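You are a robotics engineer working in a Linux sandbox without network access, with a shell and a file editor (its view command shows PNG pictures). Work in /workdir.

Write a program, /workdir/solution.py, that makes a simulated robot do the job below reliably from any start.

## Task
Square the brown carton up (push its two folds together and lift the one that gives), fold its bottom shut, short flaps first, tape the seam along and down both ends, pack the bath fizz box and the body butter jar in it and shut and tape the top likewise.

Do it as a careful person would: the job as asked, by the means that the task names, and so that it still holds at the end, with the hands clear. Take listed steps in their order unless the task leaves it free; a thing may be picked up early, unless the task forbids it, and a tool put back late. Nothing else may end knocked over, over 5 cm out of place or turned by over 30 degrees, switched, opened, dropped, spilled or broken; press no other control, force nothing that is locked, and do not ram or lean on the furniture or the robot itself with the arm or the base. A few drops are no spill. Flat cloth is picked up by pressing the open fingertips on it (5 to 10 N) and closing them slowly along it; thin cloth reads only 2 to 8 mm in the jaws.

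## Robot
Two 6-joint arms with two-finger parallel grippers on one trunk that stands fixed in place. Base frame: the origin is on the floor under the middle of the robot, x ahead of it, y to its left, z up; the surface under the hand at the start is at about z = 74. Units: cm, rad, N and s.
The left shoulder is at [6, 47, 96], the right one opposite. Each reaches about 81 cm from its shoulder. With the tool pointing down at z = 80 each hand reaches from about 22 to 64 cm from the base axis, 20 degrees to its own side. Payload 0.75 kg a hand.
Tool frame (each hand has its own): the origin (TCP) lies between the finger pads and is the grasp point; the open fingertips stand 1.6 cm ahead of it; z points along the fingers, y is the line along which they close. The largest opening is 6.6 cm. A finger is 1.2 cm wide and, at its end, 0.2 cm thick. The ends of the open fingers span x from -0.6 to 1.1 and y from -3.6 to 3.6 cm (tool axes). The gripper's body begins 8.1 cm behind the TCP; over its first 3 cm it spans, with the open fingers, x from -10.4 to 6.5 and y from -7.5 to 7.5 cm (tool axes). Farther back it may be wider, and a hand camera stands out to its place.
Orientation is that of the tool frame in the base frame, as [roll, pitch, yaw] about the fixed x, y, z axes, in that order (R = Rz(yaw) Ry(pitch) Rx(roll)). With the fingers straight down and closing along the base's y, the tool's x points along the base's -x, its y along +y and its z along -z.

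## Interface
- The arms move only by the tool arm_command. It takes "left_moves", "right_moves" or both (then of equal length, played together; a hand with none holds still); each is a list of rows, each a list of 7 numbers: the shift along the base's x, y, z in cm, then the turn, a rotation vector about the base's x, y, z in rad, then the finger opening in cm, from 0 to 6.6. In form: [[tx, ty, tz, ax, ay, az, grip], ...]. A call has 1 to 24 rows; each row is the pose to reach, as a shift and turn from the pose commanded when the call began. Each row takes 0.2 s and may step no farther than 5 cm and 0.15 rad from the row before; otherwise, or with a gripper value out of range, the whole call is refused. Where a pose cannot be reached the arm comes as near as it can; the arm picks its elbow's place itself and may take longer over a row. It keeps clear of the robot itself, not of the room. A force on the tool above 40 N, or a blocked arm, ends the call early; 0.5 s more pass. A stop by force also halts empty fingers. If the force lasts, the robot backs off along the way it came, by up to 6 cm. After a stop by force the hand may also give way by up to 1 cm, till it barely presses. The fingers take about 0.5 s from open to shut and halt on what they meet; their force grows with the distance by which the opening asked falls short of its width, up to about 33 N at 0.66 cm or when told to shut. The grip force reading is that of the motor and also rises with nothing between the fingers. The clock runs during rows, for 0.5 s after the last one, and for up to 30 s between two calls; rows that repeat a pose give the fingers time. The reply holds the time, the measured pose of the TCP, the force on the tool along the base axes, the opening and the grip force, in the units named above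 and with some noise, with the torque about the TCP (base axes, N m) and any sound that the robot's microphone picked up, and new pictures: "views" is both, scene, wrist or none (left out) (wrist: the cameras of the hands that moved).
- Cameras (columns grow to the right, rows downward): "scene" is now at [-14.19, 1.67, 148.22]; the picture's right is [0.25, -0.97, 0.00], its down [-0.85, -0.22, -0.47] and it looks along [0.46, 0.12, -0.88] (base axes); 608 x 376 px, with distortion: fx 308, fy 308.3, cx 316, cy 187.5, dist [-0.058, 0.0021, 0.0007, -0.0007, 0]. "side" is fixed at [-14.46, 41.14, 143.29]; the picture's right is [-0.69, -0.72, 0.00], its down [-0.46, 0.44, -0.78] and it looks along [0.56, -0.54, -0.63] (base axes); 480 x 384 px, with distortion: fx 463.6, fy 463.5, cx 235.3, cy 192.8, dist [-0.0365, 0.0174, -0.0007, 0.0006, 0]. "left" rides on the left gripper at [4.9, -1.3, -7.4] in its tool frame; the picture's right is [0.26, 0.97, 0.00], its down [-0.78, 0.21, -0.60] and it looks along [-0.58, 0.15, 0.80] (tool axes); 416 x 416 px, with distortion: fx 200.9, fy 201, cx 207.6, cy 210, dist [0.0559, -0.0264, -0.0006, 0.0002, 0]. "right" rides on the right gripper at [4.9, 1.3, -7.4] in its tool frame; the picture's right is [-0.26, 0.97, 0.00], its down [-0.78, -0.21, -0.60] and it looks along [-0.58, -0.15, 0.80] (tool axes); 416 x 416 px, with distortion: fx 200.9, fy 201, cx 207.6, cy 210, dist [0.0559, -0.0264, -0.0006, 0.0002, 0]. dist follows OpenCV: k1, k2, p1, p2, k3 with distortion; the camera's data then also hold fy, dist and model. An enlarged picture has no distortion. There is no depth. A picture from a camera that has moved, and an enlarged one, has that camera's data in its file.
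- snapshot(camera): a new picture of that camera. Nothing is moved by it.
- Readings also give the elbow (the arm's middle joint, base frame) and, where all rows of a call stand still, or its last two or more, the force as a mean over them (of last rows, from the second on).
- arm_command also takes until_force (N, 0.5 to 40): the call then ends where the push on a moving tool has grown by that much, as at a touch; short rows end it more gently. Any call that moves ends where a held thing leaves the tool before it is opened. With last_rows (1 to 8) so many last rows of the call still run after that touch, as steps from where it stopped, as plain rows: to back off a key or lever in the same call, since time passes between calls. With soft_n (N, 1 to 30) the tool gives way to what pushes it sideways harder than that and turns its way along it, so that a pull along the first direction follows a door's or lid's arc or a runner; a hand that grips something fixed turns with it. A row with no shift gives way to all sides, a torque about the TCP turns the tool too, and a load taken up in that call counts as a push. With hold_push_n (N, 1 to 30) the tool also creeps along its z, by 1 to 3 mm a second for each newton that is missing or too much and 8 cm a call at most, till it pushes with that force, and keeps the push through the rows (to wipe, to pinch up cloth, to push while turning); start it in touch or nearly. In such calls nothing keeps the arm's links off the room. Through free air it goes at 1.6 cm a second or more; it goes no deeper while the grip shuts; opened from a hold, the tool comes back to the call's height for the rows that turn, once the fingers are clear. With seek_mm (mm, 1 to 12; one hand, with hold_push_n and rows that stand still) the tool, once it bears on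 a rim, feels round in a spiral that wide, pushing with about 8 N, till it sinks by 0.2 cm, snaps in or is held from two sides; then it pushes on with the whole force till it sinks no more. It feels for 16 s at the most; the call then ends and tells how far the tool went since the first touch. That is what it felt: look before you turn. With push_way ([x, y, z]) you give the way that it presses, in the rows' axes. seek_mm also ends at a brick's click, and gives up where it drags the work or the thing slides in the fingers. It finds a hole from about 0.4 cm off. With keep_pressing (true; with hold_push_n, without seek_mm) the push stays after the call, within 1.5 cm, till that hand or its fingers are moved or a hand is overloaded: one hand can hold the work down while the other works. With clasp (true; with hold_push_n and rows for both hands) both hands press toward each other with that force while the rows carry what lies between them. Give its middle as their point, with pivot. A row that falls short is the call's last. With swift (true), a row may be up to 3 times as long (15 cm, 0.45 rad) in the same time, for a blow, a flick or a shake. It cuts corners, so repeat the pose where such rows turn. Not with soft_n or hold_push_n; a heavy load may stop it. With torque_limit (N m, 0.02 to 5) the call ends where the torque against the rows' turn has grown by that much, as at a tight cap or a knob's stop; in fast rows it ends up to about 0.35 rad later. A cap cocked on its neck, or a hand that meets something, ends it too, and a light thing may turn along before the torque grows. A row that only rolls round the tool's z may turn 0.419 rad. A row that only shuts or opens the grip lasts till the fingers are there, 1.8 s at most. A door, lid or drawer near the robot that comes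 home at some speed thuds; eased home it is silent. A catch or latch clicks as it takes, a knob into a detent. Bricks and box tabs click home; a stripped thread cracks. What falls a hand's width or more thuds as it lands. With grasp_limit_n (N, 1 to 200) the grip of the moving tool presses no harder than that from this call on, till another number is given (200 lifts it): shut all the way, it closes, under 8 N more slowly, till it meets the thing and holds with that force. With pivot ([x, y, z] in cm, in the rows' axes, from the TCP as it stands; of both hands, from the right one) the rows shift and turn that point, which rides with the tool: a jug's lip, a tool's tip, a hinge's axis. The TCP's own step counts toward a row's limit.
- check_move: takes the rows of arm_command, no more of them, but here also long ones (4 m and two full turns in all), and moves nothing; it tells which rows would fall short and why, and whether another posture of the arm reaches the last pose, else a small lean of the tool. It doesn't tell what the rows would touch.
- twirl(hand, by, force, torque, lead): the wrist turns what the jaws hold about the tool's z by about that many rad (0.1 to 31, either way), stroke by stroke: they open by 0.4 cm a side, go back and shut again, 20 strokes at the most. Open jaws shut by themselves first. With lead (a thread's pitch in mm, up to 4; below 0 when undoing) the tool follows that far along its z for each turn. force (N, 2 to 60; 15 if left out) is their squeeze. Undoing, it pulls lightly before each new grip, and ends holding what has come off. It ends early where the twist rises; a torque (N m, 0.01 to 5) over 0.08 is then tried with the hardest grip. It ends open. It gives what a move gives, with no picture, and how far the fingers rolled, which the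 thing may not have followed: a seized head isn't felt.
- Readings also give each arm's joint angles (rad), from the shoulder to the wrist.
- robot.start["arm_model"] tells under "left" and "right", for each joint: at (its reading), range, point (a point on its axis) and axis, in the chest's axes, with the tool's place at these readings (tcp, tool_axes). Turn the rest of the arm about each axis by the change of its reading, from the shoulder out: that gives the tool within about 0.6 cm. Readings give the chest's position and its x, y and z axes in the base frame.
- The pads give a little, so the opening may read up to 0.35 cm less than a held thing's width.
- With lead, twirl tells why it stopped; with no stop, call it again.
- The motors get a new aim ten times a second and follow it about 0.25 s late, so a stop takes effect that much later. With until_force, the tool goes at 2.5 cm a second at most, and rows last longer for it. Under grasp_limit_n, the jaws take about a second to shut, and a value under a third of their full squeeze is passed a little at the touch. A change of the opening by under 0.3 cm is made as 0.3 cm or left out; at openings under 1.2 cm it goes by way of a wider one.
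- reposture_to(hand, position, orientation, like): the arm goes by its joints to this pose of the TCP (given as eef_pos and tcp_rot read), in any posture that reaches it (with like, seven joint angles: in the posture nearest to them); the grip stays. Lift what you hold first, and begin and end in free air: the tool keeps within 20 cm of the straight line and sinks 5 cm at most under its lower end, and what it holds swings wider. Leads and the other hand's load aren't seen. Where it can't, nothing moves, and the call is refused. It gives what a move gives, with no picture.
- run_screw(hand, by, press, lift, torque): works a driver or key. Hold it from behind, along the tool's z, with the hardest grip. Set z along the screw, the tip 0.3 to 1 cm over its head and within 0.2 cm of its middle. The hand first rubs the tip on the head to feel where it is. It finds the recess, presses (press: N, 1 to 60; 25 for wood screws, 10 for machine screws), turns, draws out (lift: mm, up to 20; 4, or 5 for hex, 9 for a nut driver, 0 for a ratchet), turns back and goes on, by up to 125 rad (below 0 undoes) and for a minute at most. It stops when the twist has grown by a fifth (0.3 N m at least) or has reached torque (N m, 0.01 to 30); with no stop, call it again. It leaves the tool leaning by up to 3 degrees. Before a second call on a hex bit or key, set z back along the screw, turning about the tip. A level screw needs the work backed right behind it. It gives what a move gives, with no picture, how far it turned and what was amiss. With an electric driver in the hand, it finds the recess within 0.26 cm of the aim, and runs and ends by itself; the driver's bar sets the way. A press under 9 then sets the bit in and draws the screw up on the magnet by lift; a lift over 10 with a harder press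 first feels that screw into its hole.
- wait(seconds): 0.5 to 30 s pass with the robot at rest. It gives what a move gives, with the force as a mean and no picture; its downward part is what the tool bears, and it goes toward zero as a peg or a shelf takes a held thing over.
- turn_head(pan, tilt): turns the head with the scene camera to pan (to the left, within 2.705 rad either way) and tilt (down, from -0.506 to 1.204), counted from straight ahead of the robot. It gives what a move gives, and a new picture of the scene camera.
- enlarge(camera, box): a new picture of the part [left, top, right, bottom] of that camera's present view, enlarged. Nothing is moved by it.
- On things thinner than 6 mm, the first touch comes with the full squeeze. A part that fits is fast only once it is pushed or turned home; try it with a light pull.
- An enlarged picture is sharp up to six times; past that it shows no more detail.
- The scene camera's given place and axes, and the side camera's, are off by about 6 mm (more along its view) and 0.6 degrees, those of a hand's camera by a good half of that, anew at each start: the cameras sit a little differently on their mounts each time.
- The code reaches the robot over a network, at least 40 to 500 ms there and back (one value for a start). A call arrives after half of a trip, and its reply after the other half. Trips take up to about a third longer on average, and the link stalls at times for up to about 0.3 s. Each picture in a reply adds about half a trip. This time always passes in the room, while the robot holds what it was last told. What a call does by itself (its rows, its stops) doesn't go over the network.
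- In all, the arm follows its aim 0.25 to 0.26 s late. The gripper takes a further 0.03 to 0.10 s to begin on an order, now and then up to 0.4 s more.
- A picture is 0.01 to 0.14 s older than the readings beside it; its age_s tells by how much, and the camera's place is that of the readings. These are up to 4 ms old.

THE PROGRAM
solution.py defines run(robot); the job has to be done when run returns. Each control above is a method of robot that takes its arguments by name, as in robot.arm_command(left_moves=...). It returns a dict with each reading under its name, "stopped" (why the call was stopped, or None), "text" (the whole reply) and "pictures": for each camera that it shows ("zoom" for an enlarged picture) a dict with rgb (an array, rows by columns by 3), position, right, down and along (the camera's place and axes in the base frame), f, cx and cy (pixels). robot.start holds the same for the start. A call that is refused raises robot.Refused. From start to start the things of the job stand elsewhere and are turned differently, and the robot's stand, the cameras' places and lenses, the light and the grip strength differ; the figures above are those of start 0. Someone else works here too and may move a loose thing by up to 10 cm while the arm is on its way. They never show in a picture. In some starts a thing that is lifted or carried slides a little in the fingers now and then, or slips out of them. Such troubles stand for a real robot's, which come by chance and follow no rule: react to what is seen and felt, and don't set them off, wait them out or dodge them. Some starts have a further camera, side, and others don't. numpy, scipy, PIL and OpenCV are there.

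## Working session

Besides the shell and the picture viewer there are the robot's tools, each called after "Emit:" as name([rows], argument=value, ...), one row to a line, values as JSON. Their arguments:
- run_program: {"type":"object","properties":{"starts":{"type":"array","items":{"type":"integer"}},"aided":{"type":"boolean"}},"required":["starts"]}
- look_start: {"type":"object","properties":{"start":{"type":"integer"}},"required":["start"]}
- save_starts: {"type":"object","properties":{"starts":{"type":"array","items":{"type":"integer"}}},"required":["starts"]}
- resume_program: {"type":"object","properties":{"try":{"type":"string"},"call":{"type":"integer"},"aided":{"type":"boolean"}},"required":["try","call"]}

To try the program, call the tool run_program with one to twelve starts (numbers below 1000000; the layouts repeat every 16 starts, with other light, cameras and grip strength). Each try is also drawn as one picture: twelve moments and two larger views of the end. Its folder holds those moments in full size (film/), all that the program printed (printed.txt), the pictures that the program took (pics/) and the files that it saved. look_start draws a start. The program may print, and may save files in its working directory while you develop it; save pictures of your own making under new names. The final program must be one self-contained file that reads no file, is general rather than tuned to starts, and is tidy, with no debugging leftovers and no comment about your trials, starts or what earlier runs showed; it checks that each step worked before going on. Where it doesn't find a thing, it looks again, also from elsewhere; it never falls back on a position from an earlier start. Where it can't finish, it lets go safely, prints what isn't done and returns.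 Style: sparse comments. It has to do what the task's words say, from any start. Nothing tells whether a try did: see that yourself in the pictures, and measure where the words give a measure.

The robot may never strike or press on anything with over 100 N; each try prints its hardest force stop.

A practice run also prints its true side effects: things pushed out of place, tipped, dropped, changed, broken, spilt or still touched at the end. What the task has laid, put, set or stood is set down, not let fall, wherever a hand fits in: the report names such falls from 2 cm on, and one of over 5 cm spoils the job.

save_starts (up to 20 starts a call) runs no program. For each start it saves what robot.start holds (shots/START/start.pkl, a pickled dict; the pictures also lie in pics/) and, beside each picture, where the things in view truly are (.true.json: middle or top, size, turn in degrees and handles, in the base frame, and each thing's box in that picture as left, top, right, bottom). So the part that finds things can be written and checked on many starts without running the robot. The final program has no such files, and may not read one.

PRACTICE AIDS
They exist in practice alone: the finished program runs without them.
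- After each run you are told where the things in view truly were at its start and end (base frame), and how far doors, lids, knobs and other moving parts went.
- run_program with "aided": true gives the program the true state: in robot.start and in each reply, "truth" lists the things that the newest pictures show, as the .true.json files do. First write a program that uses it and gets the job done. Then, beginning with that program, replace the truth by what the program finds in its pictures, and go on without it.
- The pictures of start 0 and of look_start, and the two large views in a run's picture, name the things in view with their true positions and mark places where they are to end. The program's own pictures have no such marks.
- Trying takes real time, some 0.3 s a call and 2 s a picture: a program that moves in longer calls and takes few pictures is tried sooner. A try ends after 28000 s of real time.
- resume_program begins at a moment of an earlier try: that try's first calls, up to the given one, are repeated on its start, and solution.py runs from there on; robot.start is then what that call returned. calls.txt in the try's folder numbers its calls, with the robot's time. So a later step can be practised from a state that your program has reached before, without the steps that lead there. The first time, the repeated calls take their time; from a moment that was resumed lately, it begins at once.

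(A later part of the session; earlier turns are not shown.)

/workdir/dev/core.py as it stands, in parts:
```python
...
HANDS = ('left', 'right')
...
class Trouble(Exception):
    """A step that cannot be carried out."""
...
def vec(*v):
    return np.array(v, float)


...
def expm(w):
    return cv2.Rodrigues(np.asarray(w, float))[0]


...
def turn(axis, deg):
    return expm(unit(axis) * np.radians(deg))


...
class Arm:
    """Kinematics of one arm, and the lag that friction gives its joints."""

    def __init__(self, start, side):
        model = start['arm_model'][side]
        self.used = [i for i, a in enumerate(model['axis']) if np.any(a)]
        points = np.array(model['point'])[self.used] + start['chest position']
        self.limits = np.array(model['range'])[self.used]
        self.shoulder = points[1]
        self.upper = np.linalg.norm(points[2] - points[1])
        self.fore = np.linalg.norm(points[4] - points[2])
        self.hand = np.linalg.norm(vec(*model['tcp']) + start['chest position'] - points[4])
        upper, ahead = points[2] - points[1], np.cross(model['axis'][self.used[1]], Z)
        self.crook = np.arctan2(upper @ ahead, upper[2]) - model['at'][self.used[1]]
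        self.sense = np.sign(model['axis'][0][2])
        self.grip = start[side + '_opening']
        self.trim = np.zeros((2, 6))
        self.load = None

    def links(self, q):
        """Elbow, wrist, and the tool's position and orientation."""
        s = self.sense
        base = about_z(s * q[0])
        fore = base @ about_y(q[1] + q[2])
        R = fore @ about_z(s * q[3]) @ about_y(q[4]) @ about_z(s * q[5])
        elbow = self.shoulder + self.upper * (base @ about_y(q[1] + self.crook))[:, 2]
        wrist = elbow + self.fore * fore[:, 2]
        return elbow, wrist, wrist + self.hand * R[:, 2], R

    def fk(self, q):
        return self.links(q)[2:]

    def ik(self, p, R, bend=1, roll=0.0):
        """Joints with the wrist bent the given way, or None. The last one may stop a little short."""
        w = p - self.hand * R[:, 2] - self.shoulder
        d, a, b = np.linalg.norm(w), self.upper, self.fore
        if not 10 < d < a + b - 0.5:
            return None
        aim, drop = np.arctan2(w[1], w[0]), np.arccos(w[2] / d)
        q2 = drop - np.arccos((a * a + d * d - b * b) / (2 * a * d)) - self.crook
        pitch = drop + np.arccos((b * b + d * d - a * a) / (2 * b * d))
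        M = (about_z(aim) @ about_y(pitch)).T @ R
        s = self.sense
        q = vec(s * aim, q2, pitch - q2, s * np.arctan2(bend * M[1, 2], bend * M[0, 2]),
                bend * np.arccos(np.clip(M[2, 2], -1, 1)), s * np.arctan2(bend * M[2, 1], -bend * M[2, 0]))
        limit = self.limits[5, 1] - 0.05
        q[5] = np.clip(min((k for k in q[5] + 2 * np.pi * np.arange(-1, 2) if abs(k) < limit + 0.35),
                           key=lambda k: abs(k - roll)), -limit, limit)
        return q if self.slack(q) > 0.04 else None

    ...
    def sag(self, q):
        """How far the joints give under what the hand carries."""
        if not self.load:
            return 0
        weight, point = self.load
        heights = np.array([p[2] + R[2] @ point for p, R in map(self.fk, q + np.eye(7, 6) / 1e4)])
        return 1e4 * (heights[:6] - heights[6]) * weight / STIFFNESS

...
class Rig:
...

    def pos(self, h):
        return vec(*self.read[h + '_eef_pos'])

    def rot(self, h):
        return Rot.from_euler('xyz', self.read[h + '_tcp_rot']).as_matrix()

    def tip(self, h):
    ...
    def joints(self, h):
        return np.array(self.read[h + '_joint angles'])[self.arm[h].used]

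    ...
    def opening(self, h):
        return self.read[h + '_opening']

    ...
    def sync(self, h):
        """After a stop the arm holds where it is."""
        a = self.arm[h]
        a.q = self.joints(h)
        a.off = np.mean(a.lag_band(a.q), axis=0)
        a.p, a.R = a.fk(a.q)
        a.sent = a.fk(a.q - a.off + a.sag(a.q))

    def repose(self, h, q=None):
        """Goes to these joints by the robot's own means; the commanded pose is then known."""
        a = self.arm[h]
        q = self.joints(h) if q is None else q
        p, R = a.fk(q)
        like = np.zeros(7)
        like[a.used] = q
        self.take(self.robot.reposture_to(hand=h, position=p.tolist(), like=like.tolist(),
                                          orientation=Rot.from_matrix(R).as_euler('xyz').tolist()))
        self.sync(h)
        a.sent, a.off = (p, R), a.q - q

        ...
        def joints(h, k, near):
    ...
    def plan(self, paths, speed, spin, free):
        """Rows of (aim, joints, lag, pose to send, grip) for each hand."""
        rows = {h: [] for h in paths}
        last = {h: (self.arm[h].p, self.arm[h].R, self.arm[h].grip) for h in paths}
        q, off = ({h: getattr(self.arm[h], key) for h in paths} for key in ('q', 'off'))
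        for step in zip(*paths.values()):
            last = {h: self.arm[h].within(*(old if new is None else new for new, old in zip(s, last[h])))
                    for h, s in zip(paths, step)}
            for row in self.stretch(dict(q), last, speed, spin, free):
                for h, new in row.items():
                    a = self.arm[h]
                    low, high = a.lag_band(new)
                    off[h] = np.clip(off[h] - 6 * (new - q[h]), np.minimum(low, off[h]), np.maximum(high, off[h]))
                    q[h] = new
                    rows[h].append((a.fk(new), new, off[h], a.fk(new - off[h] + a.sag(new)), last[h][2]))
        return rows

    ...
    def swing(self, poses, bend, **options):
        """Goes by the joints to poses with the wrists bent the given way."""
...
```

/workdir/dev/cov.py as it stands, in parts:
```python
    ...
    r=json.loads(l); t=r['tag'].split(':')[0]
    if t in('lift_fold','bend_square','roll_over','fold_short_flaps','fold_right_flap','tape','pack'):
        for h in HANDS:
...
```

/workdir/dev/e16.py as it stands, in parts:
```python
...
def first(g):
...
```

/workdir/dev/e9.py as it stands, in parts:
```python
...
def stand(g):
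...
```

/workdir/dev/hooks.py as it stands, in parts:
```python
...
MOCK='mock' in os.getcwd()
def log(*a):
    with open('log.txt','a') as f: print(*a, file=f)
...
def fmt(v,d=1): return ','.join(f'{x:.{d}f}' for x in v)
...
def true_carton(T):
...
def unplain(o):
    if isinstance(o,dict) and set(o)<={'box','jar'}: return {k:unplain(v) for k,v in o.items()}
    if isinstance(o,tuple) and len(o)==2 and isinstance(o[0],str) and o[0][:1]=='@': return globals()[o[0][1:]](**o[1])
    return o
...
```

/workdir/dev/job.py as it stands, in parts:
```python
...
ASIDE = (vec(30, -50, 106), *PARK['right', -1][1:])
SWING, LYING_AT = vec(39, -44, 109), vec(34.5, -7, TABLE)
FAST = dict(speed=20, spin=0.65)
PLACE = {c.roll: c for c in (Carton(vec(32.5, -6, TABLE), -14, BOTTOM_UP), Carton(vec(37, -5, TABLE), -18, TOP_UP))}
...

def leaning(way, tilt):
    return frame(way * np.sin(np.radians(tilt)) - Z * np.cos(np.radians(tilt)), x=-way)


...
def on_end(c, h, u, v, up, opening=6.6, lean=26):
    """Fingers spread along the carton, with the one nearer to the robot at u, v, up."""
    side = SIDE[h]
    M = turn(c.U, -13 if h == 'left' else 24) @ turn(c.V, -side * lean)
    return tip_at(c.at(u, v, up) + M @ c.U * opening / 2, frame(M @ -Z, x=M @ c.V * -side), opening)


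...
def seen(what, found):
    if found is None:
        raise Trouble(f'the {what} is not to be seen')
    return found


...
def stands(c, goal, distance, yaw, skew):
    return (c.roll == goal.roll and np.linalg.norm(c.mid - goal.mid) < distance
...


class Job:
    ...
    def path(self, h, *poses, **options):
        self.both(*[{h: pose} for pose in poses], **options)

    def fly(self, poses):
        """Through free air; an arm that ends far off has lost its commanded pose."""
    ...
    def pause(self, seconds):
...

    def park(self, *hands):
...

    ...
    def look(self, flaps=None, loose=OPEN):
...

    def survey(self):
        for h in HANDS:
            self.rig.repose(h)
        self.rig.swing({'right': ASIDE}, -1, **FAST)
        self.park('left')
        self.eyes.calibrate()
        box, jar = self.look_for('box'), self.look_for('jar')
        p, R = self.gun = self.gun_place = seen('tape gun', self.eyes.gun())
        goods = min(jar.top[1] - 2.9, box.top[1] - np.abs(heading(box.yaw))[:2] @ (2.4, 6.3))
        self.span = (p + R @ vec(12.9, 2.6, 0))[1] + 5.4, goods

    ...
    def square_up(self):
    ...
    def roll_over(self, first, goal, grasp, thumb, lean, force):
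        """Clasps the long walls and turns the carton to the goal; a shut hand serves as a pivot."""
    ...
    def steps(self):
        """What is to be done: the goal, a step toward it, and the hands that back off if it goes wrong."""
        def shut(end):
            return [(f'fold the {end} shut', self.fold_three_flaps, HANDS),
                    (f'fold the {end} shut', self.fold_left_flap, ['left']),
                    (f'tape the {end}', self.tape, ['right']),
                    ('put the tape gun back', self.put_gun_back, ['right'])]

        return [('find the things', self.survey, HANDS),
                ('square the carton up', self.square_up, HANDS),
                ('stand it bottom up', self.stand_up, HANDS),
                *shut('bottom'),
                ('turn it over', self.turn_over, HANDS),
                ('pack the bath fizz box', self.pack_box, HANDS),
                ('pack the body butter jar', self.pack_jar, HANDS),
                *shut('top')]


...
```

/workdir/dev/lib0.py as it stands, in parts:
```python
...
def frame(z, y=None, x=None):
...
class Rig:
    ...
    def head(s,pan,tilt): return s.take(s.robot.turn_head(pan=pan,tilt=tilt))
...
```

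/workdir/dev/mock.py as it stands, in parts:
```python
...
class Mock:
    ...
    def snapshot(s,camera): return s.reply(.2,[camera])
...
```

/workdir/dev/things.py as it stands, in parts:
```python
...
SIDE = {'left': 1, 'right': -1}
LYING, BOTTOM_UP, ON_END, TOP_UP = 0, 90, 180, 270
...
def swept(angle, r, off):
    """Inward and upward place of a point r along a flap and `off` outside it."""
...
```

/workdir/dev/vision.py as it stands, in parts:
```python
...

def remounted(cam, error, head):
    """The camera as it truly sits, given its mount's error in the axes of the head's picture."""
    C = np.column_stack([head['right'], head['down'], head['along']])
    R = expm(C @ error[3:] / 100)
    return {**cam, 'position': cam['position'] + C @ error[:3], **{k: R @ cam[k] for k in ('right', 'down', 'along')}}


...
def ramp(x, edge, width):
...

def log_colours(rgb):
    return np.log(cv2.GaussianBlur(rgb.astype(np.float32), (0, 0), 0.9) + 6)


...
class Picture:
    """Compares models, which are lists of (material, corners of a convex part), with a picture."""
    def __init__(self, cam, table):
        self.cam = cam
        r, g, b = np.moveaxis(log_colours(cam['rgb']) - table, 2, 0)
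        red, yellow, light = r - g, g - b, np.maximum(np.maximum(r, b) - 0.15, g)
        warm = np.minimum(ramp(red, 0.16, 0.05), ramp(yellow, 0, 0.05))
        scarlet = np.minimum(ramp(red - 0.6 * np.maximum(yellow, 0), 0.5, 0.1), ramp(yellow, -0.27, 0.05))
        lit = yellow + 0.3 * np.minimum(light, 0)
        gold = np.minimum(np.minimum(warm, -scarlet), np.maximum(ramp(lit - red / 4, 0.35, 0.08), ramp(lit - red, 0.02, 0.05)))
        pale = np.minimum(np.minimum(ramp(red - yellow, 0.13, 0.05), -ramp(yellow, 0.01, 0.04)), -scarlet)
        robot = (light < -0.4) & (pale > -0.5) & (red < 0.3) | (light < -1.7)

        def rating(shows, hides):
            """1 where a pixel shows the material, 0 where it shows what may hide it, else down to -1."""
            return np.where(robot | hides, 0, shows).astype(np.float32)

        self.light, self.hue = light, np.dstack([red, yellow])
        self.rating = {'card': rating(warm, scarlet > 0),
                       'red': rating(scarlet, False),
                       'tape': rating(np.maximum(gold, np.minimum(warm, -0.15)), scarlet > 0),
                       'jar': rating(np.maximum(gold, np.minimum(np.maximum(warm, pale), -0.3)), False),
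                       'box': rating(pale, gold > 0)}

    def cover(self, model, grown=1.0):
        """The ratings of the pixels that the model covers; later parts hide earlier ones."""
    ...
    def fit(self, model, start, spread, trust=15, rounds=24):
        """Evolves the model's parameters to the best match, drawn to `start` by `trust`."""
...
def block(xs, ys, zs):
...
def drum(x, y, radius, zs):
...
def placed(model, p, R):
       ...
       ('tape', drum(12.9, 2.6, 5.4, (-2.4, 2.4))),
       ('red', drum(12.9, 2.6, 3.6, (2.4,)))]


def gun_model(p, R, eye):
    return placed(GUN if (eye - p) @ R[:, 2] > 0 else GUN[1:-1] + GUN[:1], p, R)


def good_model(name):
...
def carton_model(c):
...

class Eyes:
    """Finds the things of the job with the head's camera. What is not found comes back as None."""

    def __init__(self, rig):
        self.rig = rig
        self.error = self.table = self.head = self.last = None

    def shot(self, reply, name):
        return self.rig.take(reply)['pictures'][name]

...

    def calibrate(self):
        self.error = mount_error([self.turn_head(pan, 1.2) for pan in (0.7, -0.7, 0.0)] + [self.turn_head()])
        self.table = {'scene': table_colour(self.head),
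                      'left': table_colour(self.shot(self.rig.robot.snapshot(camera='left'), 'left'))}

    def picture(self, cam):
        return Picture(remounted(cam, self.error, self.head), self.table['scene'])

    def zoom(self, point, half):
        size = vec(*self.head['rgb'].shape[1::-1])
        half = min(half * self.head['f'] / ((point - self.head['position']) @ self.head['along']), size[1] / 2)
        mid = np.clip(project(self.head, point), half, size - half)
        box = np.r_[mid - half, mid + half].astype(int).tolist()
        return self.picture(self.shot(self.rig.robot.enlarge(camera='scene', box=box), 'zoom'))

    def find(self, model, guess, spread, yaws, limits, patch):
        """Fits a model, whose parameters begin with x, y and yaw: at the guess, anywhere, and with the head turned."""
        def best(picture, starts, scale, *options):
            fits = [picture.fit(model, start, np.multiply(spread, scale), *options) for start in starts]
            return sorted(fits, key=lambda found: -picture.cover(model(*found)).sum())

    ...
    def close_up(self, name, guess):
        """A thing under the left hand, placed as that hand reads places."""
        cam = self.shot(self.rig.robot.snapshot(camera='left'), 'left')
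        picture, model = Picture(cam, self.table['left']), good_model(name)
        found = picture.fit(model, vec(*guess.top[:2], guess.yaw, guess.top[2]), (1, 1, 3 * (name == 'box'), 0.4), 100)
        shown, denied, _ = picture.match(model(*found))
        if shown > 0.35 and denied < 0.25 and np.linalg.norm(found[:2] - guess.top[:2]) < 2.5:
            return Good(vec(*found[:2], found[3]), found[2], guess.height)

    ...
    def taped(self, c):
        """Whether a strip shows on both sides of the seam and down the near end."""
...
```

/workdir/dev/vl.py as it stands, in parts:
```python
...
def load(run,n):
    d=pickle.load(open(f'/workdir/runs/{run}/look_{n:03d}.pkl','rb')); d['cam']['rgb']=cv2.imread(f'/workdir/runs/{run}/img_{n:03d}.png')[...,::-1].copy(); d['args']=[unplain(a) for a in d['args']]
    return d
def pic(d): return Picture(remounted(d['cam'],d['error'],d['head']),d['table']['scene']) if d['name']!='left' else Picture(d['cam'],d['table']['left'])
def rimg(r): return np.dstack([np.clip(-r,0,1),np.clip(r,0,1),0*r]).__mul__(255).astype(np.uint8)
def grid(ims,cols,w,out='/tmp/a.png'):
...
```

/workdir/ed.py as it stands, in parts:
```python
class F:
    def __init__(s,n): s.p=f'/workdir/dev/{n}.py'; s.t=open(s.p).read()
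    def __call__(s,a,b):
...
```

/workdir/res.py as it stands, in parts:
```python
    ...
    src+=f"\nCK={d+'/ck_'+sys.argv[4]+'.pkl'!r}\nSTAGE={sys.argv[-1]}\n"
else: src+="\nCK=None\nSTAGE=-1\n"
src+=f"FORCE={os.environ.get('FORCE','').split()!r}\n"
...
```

```bash
cd /workdir && cat ed.py; cat > /tmp/e.py <<'E'
import sys; sys.path.insert(0,'/workdir')
from ed import F
rep=F('core')
rep('''        self.trim = np.zeros((2, 6))
''','''        self.zero = np.zeros(6)
        self.trim = np.zeros((2, 6))
''')
rep('''    """Kinematics of one arm, and the lag that friction gives its joints."""''','''    """Kinematics of one arm, the zero errors of its joints, and the lag that friction gives them."""''')
rep('''        s = self.sense
        base = about_z''','''        s, q = self.sense, q + self.zero
        base = about_z''')
rep('''    def ik(self, p, R, bend=1, roll=0.0):''','''    def told(self, q):
        """The pose that the robot itself reckons for these joints."""
        return self.fk(q - self.zero)

    def ik(self, p, R, bend=1, roll=0.0):''')
rep('''        limit = self.limits[5, 1] - 0.05
''','''        q -= self.zero
        limit = self.limits[5, 1] - 0.05
''')
rep('''    def pos(self, h):
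        return vec(*self.read[h + '_eef_pos'])

    def rot(self, h):
        return Rot.from_euler('xyz', self.read[h + '_tcp_rot']).as_matrix()
''','''    def misreading(self, h):
        """The shift and the turn that take what is read of a hand to where it truly is."""
        a, q = self.arm[h], self.joints(h)
        (p, R), (told_p, told_R) = a.fk(q), a.told(q)
        return p - R @ told_R.T @ told_p, R @ told_R.T

    def pos(self, h):
        shift, R = self.misreading(h)
        return shift + R @ self.read[h + '_eef_pos']

    def rot(self, h):
        return self.arm[h].fk(self.joints(h))[1]
''')
rep('a.sent = a.fk(a.q - a.off + a.sag(a.q))','a.sent = a.told(a.q - a.off + a.sag(a.q))')
rep('''        p, R = a.fk(q)
        like =''','''        p, R = a.told(q)
        like =''')
rep('a.fk(new - off[h] + a.sag(new))','a.told(new - off[h] + a.sag(new))')
rep=F('vision')
rep('''def remounted(cam, error, head):''','''def displaced(cam, position, R):
    return {**cam, 'position': position, **{axis: R @ cam[axis] for axis in ('right', 'down', 'along')}}


def remounted(cam, error, head):''')
rep('''    R = expm(C @ error[3:] / 100)
    return {**cam, 'position': cam['position'] + C @ error[:3], **{k: R @ cam[k] for k in ('right', 'down', 'along')}}
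''','''    return displaced(cam, cam['position'] + C @ error[:3], expm(C @ error[3:] / 100))
''')
rep('''| (light < -1.7)
''','''| (light < -1.7)
        bright = ramp(light + np.maximum(yellow - 0.6, 0), -0.5, 0.15)
''')
rep('''                       'box': rating(pale, gold > 0)}''','''                       'box': rating(pale, gold > 0),
                       'finger': -bright,
                       'air': bright}''')
rep('''       ('red', drum(12.9, 2.6, 3.6, (2.4,)))]
''','''       ('red', drum(12.9, 2.6, 3.6, (2.4,)))]
FINGER = np.r_[block((-0.5, 0.87), (3.5, 3.6), (1.2,)), block((-1.25, 1.6), (3.8, 5.1), (-2.1,))]
FINGERS = [(material, corners * (1, side, 1)) for material, corners in (
    ('air', np.concatenate([FINGER + margin for margin in block((-0.7, 0.7), (-0.7, 0.7), (0.7,))])),
    ('finger', FINGER),
    (None, np.r_[FINGER[4:], 1.5 * FINGER[4:] - 0.5 * FINGER[:4]])) for side in (1, -1)]
''')
rep('''class Eyes:
''','''def sight_hand(picture, p, R, reach):
    """The line of sight to an open hand near this pose, as a point and two axes across it, or None."""
    across = frame(p - picture.cam['position'], x=Y)[:, :2]

    def model(*shift):
        return placed(FINGERS, p + across @ shift, R)

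    steps = np.arange(-reach, reach + 0.1, 0.5)
    start = max(((a, b) for a in steps for b in steps), key=lambda shift: picture.cover(model(*shift)).sum())
    found = picture.fit(model, start, (0.3, 0.3), 1, 6)
    return (p + across @ found, across) if picture.cover(model(*found)).mean() > 0.65 else None


def zero_errors(arm, views):
    """By how much the joints read wrong, from pictures of the fingers at known readings; None if they disagree."""
    zero, likely = arm.zero, np.radians((1.5, 0.8, 1.2, 3, 2.5, 0.1))
    for reach, loss in ((4, 'soft_l1'), (1, 'cauchy')):
        sights = [(q, sight_hand(picture, *arm.told(q + zero), reach)) for picture, q in views]
        sights = [(q, *sight) for q, sight in sights if sight]

        def misses(z):
            return np.reshape([(arm.told(q + z)[0] - point) @ across for q, point, across in sights], (-1, 2))

        zero = least_squares(lambda z: np.r_[misses(z).ravel() / 0.15, z / likely / 2], zero, loss=loss).x
    return zero if np.sum(np.linalg.norm(misses(zero), axis=1) < 0.5) > len(views) / 2 else None


class Eyes:
''')
rep('''        """A thing under the left hand, placed as that hand reads places."""
        cam = self.shot(self.rig.robot.snapshot(camera='left'), 'left')
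        picture, model = Picture(cam, self.table['left']), good_model(name)
''','''        """A thing under the left hand, as that hand's camera shows it."""
        cam = self.shot(self.rig.robot.snapshot(camera='left'), 'left')
        shift, R = self.rig.misreading('left')
        picture, model = Picture(displaced(cam, shift + R @ cam['position'], R), self.table['left']), good_model(name)
''')
rep('''def log_colours(rgb):
    return np.log(cv2.GaussianBlur(rgb.astype(np.float32), (0, 0), 0.9) + 6)
''','''def log_colours(rgb):
    return np.log(cv2.GaussianBlur(rgb.astype(np.float32), (0, 0), 0.9) + 6)
''')
rep=F('job')
rep('''FAST = dict(''','''SHOWN = ((22, 14, 103, 10, 40), (22, 14, 103, 80, 35), (22, 14, 103, 45, -10), (23, 9, 98, 80, -10),
         (35, 9, 96, 80, -10), (35, 12, 96, 45, -10), (39, 10, 87, 10, 15), (25, 10, 89, 10, 15))
FAST = dict(''')
rep('''def leaning(way, tilt):''','''def shown(h, eye, x, apart, z, tilt, back):
    """An open hand whose fingers the head sees against the table."""
    side = SIDE[h]
    p = vec(x, side * apart - 6, z)
    return p, frame(turn(X, -side * tilt) @ turn(Y, back) @ -Z, x=eye - p) @ turn(Z, -30 * side), 6.6


def leaning(way, tilt):''')
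rep('''    def survey(self):
        for h in HANDS:
            self.rig.repose(h)
        self.rig.swing({'right': ASIDE}, -1, **FAST)
        self.park('left')
        self.eyes.calibrate()
''','''    def calibrate(self):
        """Finds how the head's camera sits, and then how far the arms' joints read wrong."""
        rig, views = self.rig, {h: [] for h in HANDS}
        for h in HANDS:
            rig.repose(h)
        self.park()
        self.eyes.calibrate()
        for posture in SHOWN:
            self.fly({h: shown(h, self.eyes.head['position'], *posture) for h in HANDS})
            self.pause(0.5)
            picture = self.eyes.zoom((rig.pos('left') + rig.pos('right')) / 2, 15)
            for h in HANDS:
                views[h].append((picture, rig.joints(h)))
        for h in HANDS:
            rig.arm[h].zero = seen(f'{h} hand', zero_errors(rig.arm[h], views[h]))
        self.park()

    def survey(self):
        self.rig.swing({'right': ASIDE}, -1, **FAST)
''')
rep('''        return [('find the things', self.survey, HANDS),''','''        return [('calibrate the arms', self.calibrate, HANDS),
                ('find the things', self.survey, HANDS),''')
E
python3 /tmp/e.py; grep -n "shown" dev/job.py dev/vision.py | head -30
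```

```text
class F:
    def __init__(s,n): s.p=f'/workdir/dev/{n}.py'; s.t=open(s.p).read()
    def __call__(s,a,b):
        assert s.t.count(a)==1,(a,s.t.count(a)); s.t=s.t.replace(a,b); open(s.p,'w').write(s.t)
dev/job.py:27:def shown(h, eye, x, apart, z, tilt, back):
dev/job.py:221:            self.fly({h: shown(h, self.eyes.head['position'], *posture) for h in HANDS})
dev/vision.py:146:        shown = np.sum(inner > 0.5)
dev/vision.py:147:        return vec(shown, np.sum(inner < -0.7), (np.sum(outer > 0.5) - shown) / 0.56) / max(len(inner), 1)
dev/vision.py:310:            shown, denied, fringe = self.last.match(model(*found))
dev/vision.py:311:            return shown > limits[0] and denied < limits[1] and fringe < 0.35 and 20 < found[0] < 63
dev/vision.py:378:            shown, denied, _ = picture.match(model(*found))
dev/vision.py:379:            if shown > 0.3 and denied < 0.12:
dev/vision.py:395:        shown, denied, _ = picture.match(model(*found))
dev/vision.py:396:        if shown > 0.35 and denied < 0.25 and np.linalg.norm(found[:2] - guess.top[:2]) < 2.5:
dev/vision.py:403:        shown = (picture.sample(picture.rating[name], points) > 0) & (picture.sample(picture.light, points) > -0.3)
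dev/vision.py:404:        if shown.sum() < 8:
dev/vision.py:407:        start = points[shown].mean(0) - 3 * c.U * (name == 'box')
```

```bash
cd /workdir && cat > /tmp/e.py <<'E'
import sys; sys.path.insert(0,'/workdir')
from ed import F
rep=F('job')
rep('SHOWN = ((22, 14, 103, 10, 40), (22, 14, 103, 80, 35), (22, 14, 103, 45, -10), (23, 9, 98, 80, -10),\n         (35','POSTURES = ((22, 14, 103, 10, 40), (22, 14, 103, 80, 35), (22, 14, 103, 45, -10), (23, 9, 98, 80, -10),\n            (35')
rep('def shown(h,','def presented(h,')
rep('for posture in SHOWN:','for posture in POSTURES:')
rep('{h: shown(h, self','{h: presented(h, self')
rep('''    inside, up = swept(angle, np.interp(angle, (30, 60, 100), (5.9, 5.1, 4.6)), 0.3)
    inside += np.interp(angle, (0, 15, 45, 75), (0, 0.8, 0.8, 0))
    return on_end(c, 'right', 10.68 - inside, -0.5, up, np.interp(angle, (15, 45, 90, 100), (1, 6.6, 6.6, 5.6)),
''','''    inside, up = swept(angle, np.interp(angle, (30, 60, 100), (5.7, 5.1, 4.6)), 0.3)
    inside += np.interp(angle, (0, 15, 45, 75), (0, 0.5, 0.5, 0))
    return on_end(c, 'right', 10.68 - inside, -0.5, up, np.interp(angle, (15, 63, 90, 99), (1, 6.6, 6.6, 5.6)),
''')
rep('''for a in (0, 15, 30, 45, 60, 75, 90, 100)], speed=5)''','''for a in range(0, 106, 3)], speed=5)''')
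rep('''        if min(self.look((*c.flaps[:2], 90, 103), (4, 6, 20, 20)).flaps[2:]) < 45:
''','''        self.choose(*[(*c.flaps[:2], *shorts) for shorts in ((90, 103), (10, 103), (90, 20))])
        if min(self.look(loose=(4, 6, 20, 20)).flaps[2:]) < 45:
''')
rep('''    def look_flat(self):''','''    def choose(self, *flaps):
        """Tells which of these ways the flaps stand."""
        self.carton = self.eyes.ranked([replace(self.carton, flaps=way) for way in flaps], 1)[0]

    def look_flat(self):''')
rep('''        c = self.look(loose=(10, 25, 20, 20))
''','''        if max(self.carton.flaps) > 30:
            self.choose(*[(self.carton.flaps[0], right, far, 40) for right in (-45, 0, 35) for far in (0, 45)])
        c = self.look(loose=(10, 25, 20, 20))
''')
rep('''        c = self.look((c.flaps[0], 33, 90, 100))
''','''        before, c = c, self.look((c.flaps[0], 33, 90, 100))
        if rig.opening('right') < 0.66 and (c.mid - before.mid) @ c.V > 1.2:
            raise Trouble('the right flap jams')
''')
rep('''    def roll_over(self, first, goal, grasp, thumb, lean, force):''','''    def roll_over(self, first, goal, grasp, thumb, lean, force):''')
rep('''    def stand_up(self):
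''','''    def tip_up(self):
        goal = replace(PLACE[BOTTOM_UP], flaps=self.carton.flaps)
        self.roll_over(LYING, goal, vec(-2, 0, 4.3), 90, dict.fromkeys(HANDS, (0, 0, 0, 0)), 15)

    def stand_up(self):
''')
rep('''        goal = PLACE[BOTTOM_UP]
        if not stance():
            self.square_up()
        self.roll_over(LYING, goal, vec(-2, 0, 4.3), 90, {'left': (0, 0, 0, 0), 'right': (0, 0, 0, 0)}, 15)
        if not stands(seen('carton', stance()), goal, 3, 8, 5):''','''        if not stance():
            self.square_up()
        self.tip_up()
        if not stands(seen('carton', stance()), PLACE[BOTTOM_UP], 3, 8, 5):''')
rep('''for roll in (BOTTOM_UP, ON_END)]''','''for roll in (BOTTOM_UP, ON_END, LYING)]''')
rep('''c if c.roll == ON_END or self.eyes.taped(c)''','''c if c.roll != BOTTOM_UP or self.eyes.taped(c)''')
rep('''        if stance().roll == BOTTOM_UP and self.carton.mid[0] < 30.5:
''','''        if stance().roll == LYING:
            self.tip_up()
            stance()
        if self.carton.roll == BOTTOM_UP and self.carton.mid[0] < 30.5:
''')
rep=F('vision')
rep('''turn(c.U, c.skew) @ Z, c.V, c.U
''','''turn(c.U, c.skew) @ Z, c.V, c.U if c.roll == ON_END else -c.U
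''')
rep('''    def stance(self, *guesses):
        """The carton, whichever of these ways it stands."""
        picture = self.zoom(guesses[0].mid + 9 * Z, 26)
        fits = [carton(*picture.fit(lambda *x: carton_model(carton(*x)), start, 2.5 * spread, 4))
                for carton, start, spread in map(carton_family, guesses)]
        fits.sort(key=lambda c: -picture.cover(carton_model(c)).sum())
        return''','''    def ranked(self, guesses, doubt):
        """These cartons, fitted to one picture, the likeliest first."""
        picture = self.zoom(guesses[0].mid + 9 * Z, 26)
        fits = [carton(*picture.fit(lambda *x: carton_model(carton(*x)), start, doubt * spread, 10 / doubt))
                for carton, start, spread in map(carton_family, guesses)]
        return sorted(fits, key=lambda c: -picture.cover(carton_model(c)).sum())

    def stance(self, *guesses):
        """The carton, whichever of these ways it stands."""
        fits = self.ranked(guesses, 2.5)
        return''')
rep('''            return shown > limits[0] and denied < limits[1] and fringe < 0.35 and 20 < found[0] < 63
''','''            on_table = 20 < found[0] < 63 and -66 < found[1] < 48
            return on_table and shown > limits[0] and denied < limits[1] and fringe < 0.35
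''')
rep('''        red, yellow, light = r - g, g - b,''','''        burnt = cv2.blur(cam['rgb'], (3, 3)) > 250
        r = np.where(burnt[..., 0], np.maximum(r, g + np.minimum(2 * (g - b), 0.32)), r)
        g = np.where(burnt[..., 1] & ~burnt[..., 0], np.maximum(g, (r + b) / 2), g)
        red, yellow, light = r - g, g - b,''')
rep=F('hooks')
rep('enumerate(job.steps()):','enumerate(job.steps(),-1):')
rep("LASTM=[()]\n","""LASTM=[()]
if not MOCK:
    _ze=zero_errors
    def zero_errors(arm,views):
        z=_ze(arm,views); log('ZERO',None if z is None else fmt(np.degrees(z)))
        if z is not None:
            S=[(q,sight_hand(P,*arm.told(q+z),1)) for P,q in views]; log('ZERO res',' '.join('-' if s is None else f'{np.linalg.norm((arm.told(q+z)[0]-s[0])@s[1]):.2f}' for q,s in S))
        return z
""")
rep=F('stub')
rep('''class Eyes:
''','''def zero_errors(arm,views): return np.radians([float(x) for x in os.environ.get('DQ','0,0,0,0,0,0').split(',')])
class Eyes:
    head={'position':vec(-14,1,148)}
    def zoom(self,*a): pass
    def ranked(self,g,d): return g
''')
E
python3 /tmp/e.py; sed -i 's/STAGE=-1/STAGE=-2/' res.py; ./res.py core,things,stub,job,hooks 99; python3 dev/mock.py 0; DQ=-2.2,-0.7,1.5,4.9,-1.2,0 python3 dev/mock.py 13; grep -c CLAMP /tmp/mock_start13/log.txt;  DQ=1.8,0.1,0.8,-3.3,-3.0,0 python3 dev/mock.py 2; grep CLAMP /tmp/mock_start2/log.txt | head;  DQ=-.3,0,-.9,.3,2.4,0 python3 dev/mock.py 10; grep CLAMP /tmp/mock_start10/log.txt | head -20
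```

```text
done
calls 452 clock 833
left qmin [ 0.44 -0.24  0.7  -2.36 -1.41 -1.36] qmax [1.38 1.04 2.36 2.68 1.78 2.99]
right qmin [-0.39 -0.6   1.   -2.83 -1.66 -2.79] qmax [2.   0.86 2.69 2.34 1.79 3.  ]
done
calls 453 clock 836
left qmin [ 0.35 -0.24  0.68 -2.45 -1.39 -1.37] qmax [1.42 1.05 2.36 2.68 1.78 2.99]
right qmin [-0.35 -0.6   0.97 -2.92 -1.64 -2.79] qmax [2.04 0.88 2.69 2.34 1.79 3.  ]
0
done
calls 453 clock 835
left qmin [ 0.41 -0.24  0.68 -2.3  -1.36 -1.35] qmax [1.35 1.04 2.36 2.68 1.78 2.99]
right qmin [-0.42 -0.6   1.01 -2.77 -1.61 -2.79] qmax [1.97 0.85 2.69 2.34 1.79 3.  ]
done
calls 453 clock 835
left qmin [ 0.29 -0.24  0.72 -2.37 -1.45 -1.7 ] qmax [1.39 1.04 2.36 2.68 1.78 2.99]
right qmin [-0.39 -0.6   1.02 -2.84 -1.7  -2.79] qmax [2.   0.86 2.69 2.34 1.79 3.  ]
```

```bash
cd /workdir/dev && cat > t1.py <<'E'
from fg import *
tr=pickle.load(open('/tmp/mock_start0/trace.pkl','rb'))
B=np.r_[block((-10.4,),(-2.5,2.5),(-8,-15)),block((-3,3),(-7.5,7.5),(-8,-11)),block((0,),(-3.5,3.5),(1.6,))]
for call in sorted({t[0] for t in tr})[:12]:
    W=[{h:(lambda p,R:p+B@R.T)(*AR[h].fk(t[1][h])) for h in HANDS} for t in tr if t[0]==call]
    print(call,len(W),[round(min(w[h][:,2].min() for w in W),1) for h in HANDS],round(min(w['left'][:,1].min()-w['right'][:,1].max() for w in W),1))
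def rank(P,gs,doubt=1):
    fits=[carton(*P.fit(lambda *x: carton_model(carton(*x)), start, doubt * spread, 10 / doubt)) for carton, start, spread in map(carton_family, gs)]
    return fits,[P.cover(carton_model(c)).sum() for c in fits]
for run in sorted(glob.glob('/workdir/runs/081*')):
    run=os.path.basename(run); N=len(glob.glob(f'/workdir/runs/{run}/look_*'))
    for n in range(N):
        d=pickle.load(open(f'/workdir/runs/{run}/look_{n:03d}.pkl','rb'))
        if d['kind']!='carton' or d['name']!='zoom': continue
        g=unplain(d['args'][0])
        if d['tag'].startswith('fold_short') and g.flaps[3]==103: ways=[(*g.flaps[:2],*s) for s in((90,103),(10,103),(90,20))]
        elif d['tag'].startswith('splay') and max(g.flaps)>30: ways=[(g.flaps[0], right, far, 40) for right in (-45, 0, 35) for far in (0, 45)]
        else: continue
        d=load(run,n); t=true_carton(d['truth']); f,s=rank(pic(d),[replace(g,flaps=w) for w in ways]); b=f[np.argmax(s)]
        print(run,n,d['tag'],g.roll,'true',fmt(t.flaps,0),'best',fmt(b.flaps,0),fmt(np.array(s)-max(s),0),'err',fmt(np.r_[(b.mid-t.mid)[:2],b.yaw-t.yaw]))
E
python3 t1.py
```

```text
2 5 [np.float64(101.2), np.float64(101.0)] 19.7
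4 1 [np.float64(105.9), np.float64(105.5)] 36.4
5 11 [np.float64(101.2), np.float64(100.8)] 15.0
7 8 [np.float64(95.4), np.float64(94.5)] 17.3
9 1 [np.float64(94.2), np.float64(94.5)] 21.3
11 12 [np.float64(94.4), np.float64(94.6)] 21.5
13 1 [np.float64(101.4), np.float64(101.5)] 25.4
15 20 [np.float64(88.9), np.float64(88.9)] 13.3
17 4 [np.float64(87.3), np.float64(87.3)] 11.8
19 10 [np.float64(89.2), np.float64(88.6)] 13.3
22 1 [np.float64(93.7), np.float64(93.9)] 21.6
24 7 [np.float64(85.9), np.float64(85.6)] 7.7
081_start36 31 fold_short_flaps:17 90 true -54,-49,83,108 best -48,-48,90,103 0,-4106,-193 err -0.1,0.1,0.7
081_start36 32 splay:2 90 true -47,-12,48,67 best -50,0,45,40 -7217,-5069,-3893,0,-3692,-527 err 0.0,-0.1,-0.1
081_start36 33 splay:2 90 true -47,-12,48,67 best 7,35,0,40 -3224,-5865,-869,-1045,0,-300 err -2.0,4.2,-88.5
081_start36 34 splay:2 90 true -47,-12,48,67 best 8,35,0,40 -3380,-5927,-896,-999,0,-257 err -1.9,4.1,-88.4
081_start38 30 fold_short_flaps:17 90 true -51,-48,88,104 best -51,-47,90,20 -111,-4030,0 err 0.0,-0.2,0.6
081_start38 89 fold_short_flaps:17 270 true -51,-48,87,104 best -53,-48,90,103 0,-3558,0 err -0.1,-0.2,0.3
081_start40 43 fold_short_flaps:17 90 true -54,-48,93,103 best -50,-49,90,103 0,-3608,-137 err 0.0,-0.2,0.9
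081_start40 93 fold_short_flaps:17 270 true -48,-49,6,102 best -50,-49,10,103 -3067,0,-3067 err 0.2,-0.3,-0.4
081_start40 97 splay:2 270 true -40,-19,6,63 best -81,-45,0,40 0,-3499,-2616,-6929,-3093,-6739 err -0.6,2.2,0.5
081_start40 105 fold_short_flaps:17 270 true -40,-43,6,102 best -75,-43,10,103 -3017,0,-3017 err 0.4,-0.5,-1.0
081_start40 109 splay:2 270 true -31,-19,6,63 best -78,-45,0,40 0,-3179,-2085,-6485,-2549,-6683 err -0.8,2.2,1.6
081_start40 110 splay:13 270 true -31,-19,6,63 best -79,-45,0,40 0,-2785,-2846,-6583,-3683,-7302 err -0.5,2.2,0.6
081_start40 111 splay:19 270 true -44,-44,6,63 best -50,-45,0,40 0,-4185,-7639,-11857,-8643,-12223 err 0.1,-0.2,-0.4
081_start40 117 fold_short_flaps:17 270 true -34,-44,6,102 best -78,-44,10,103 -3020,0,-3020 err 0.4,-0.5,-1.3
081_start40 120 splay:2 270 true -31,-13,6,63 best -78,-45,0,40 0,-2342,-350,-2414,-544,-3469 err -0.3,3.0,0.6
081_start43 39 fold_short_flaps:17 90 true -48,-48,92,104 best -44,-49,90,20 -123,-4046,0 err 0.1,0.3,0.5
081_start43 87 fold_short_flaps:17 270 true -49,-48,93,105 best -49,-47,90,103 0,-3885,0 err 0.0,0.0,-0.4
081_start45 32 fold_short_flaps:17 90 true -48,-47,47,110 best -43,-48,90,103 0,-4339,-971 err 0.0,-0.2,0.7
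081_start45 35 splay:2 90 true -37,-10,47,66 best -39,0,45,40 -8397,-6908,-6326,0,-5995,-780 err 0.1,-0.5,0.1
081_start45 36 splay:13 90 true -37,-10,47,66 best -38,0,45,40 -6581,-6834,-3355,0,-3126,-138 err 0.1,-0.5,0.1
081_start45 37 splay:19 90 true -44,-43,47,65 best -50,-45,45,40 -5031,0,-7481,-2933,-7278,-3349 err 0.1,-0.4,-0.5
081_start45 43 fold_short_flaps:17 90 true -43,-43,91,106 best -44,-42,90,20 -35,-4531,0 err -0.0,-0.3,0.4
081_start46 30 fold_short_flaps:17 90 true -48,-48,88,102 best -47,-48,90,20 -45,-4240,0 err 0.0,-0.2,0.2
081_start46 79 fold_short_flaps:17 270 true -49,-45,6,103 best -67,-46,10,103 -3496,0,-3496 err 0.3,-0.2,0.3
081_start46 82 splay:2 270 true -41,-20,6,63 best -65,-45,0,40 0,-3307,-2431,-6828,-3513,-7233 err 0.3,1.9,-9.5
081_start46 83 splay:13 270 true -41,-20,6,63 best -79,-45,0,40 0,-1021,-1543,-2705,-1556,-1785 err 0.4,2.1,-12.2
081_start46 84 splay:2 270 true -49,-46,6,63 best -79,-45,45,40 -1195,0,-2928,-5603,-2904,-5032 err 0.5,-0.1,-0.5
081_start46 85 splay:13 270 true -49,-46,6,63 best -72,-45,0,40 0,-2525,-2686,-4068,-7039,-6005 err 0.2,-0.1,0.6
081_start46 95 fold_short_flaps:17 270 true -48,-48,6,102 best -55,-49,10,103 -3601,0,-3601 err 0.3,-0.2,0.1
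081_start47 30 fold_short_flaps:17 90 true -47,-47,93,105 best -48,-44,90,20 -97,-4398,0 err -0.1,-0.2,0.5
081_start47 78 fold_short_flaps:17 270 true -46,-47,5,102 best -46,-46,10,103 -3628,0,-3628 err 0.1,-0.1,0.3
081_start47 81 splay:2 270 true -36,-18,5,61 best -43,0,0,40 -3094,-5113,0,-5421,-2477,-7766 err -0.3,-0.8,-0.3
081_start47 82 splay:13 270 true -36,-18,5,61 best -35,0,0,40 -322,-2561,0,-4971,-1905,-5071 err -0.2,-0.4,-0.9
081_start47 83 splay:19 270 true -46,-45,5,61 best -50,-45,0,40 0,-3655,-6298,-10325,-7896,-11377 err -0.0,-0.0,0.0
081_start47 89 fold_short_flaps:17 270 true -45,-45,6,102 best -45,-45,10,103 -3643,0,-3643 err 0.1,-0.2,0.1
081_start47 93 splay:2 270 true -36,-17,6,62 best -50,0,0,40 -3383,-6434,0,-5650,-1060,-6193 err -0.8,-1.5,-2.8
081_start47 94 splay:13 270 true -36,-17,6,62 best -33,-45,0,40 0,-548,-454,-721,-3787,-4021 err -2.6,0.9,70.4
081_start47 95 splay:2 270 true -36,-24,-7,62 best -33,-45,0,40 0,-1334,-1413,-2146,-5763,-6655 err -1.2,1.1,71.5
081_start47 96 splay:13 270 true -36,-24,-7,62 best -34,-45,0,40 0,-4634,-2094,-6614,-2481,-5673 err 0.4,0.2,1.3
081_start47 97 splay:19 270 true -50,-47,-7,62 best -50,-45,0,40 0,-5582,-8586,-14160,-8921,-13773 err 0.1,-0.2,0.1
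081_start47 103 fold_short_flaps:17 270 true -49,-47,91,103 best -47,-48,90,103 0,-3886,0 err -0.1,0.1,0.3
```

```bash
cd /workdir && cat > /tmp/e.py <<'E'
import sys; sys.path.insert(0,'/workdir')
from ed import F
rep=F('job')
rep('''        self.choose(*[(*c.flaps[:2], *shorts) for shorts in ((90, 103), (10, 103), (90, 20))])
''','''        self.choose(*[(*c.flaps[:2], far, 103) for far in (90, 10)])
''')
rep('''        if max(self.carton.flaps) > 30:
            self.choose(*[(self.carton.flaps[0], right, far, 40) for right in (-45, 0, 35) for far in (0, 45)])
''','''        if self.carton.flaps[3] > 45:  # flaps that have been folded spring back part of the way
            self.choose(*[(-42, right, far, 60) for right in (-45, -15, 25) for far in (5, 45)])
''')
E
python3 /tmp/e.py; cd dev; cat > t1.py <<'E'
from vl import *
run='081_start42'; N=len(glob.glob(f'/workdir/runs/{run}/look_*')); print(N)
ims=[]
for n in [5,6,7]+list(range(9,N,max(1,(N-9)//6)))[:6]:
    d=load(run,n); P=pic(d); k={'good':d['args'][0] if d['args'] else 0,'gun':'tape'}.get(d['kind'],'card'); print(n,d['kind'],k); ims+=[d['cam']['rgb'],rimg(P.rating[k])]
grid(ims,6,260)
E
python3 t1.py
```

```text
48
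5 good box
6 good box
7 good box
9 good jar
15 flat card
21 flat card
27 flat card
33 carton card
39 stance card
```

View /tmp/a.png

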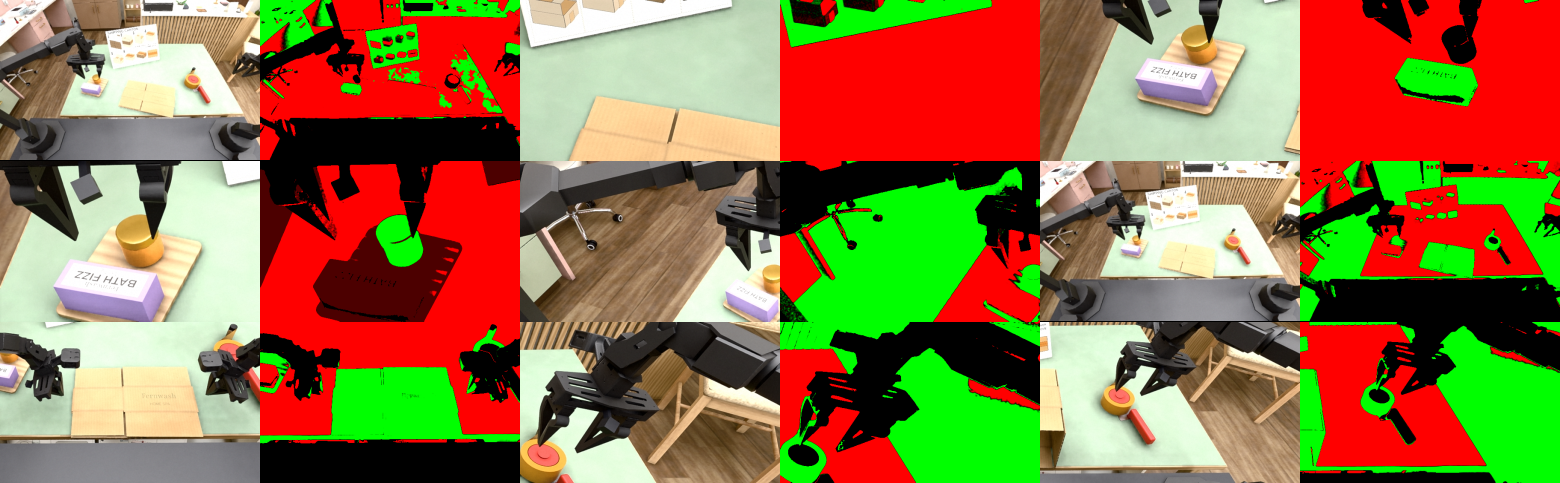

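```bash
cd /workdir && ./res.py core,things,vision,job,hooks 99
```

```text
(no output)
```

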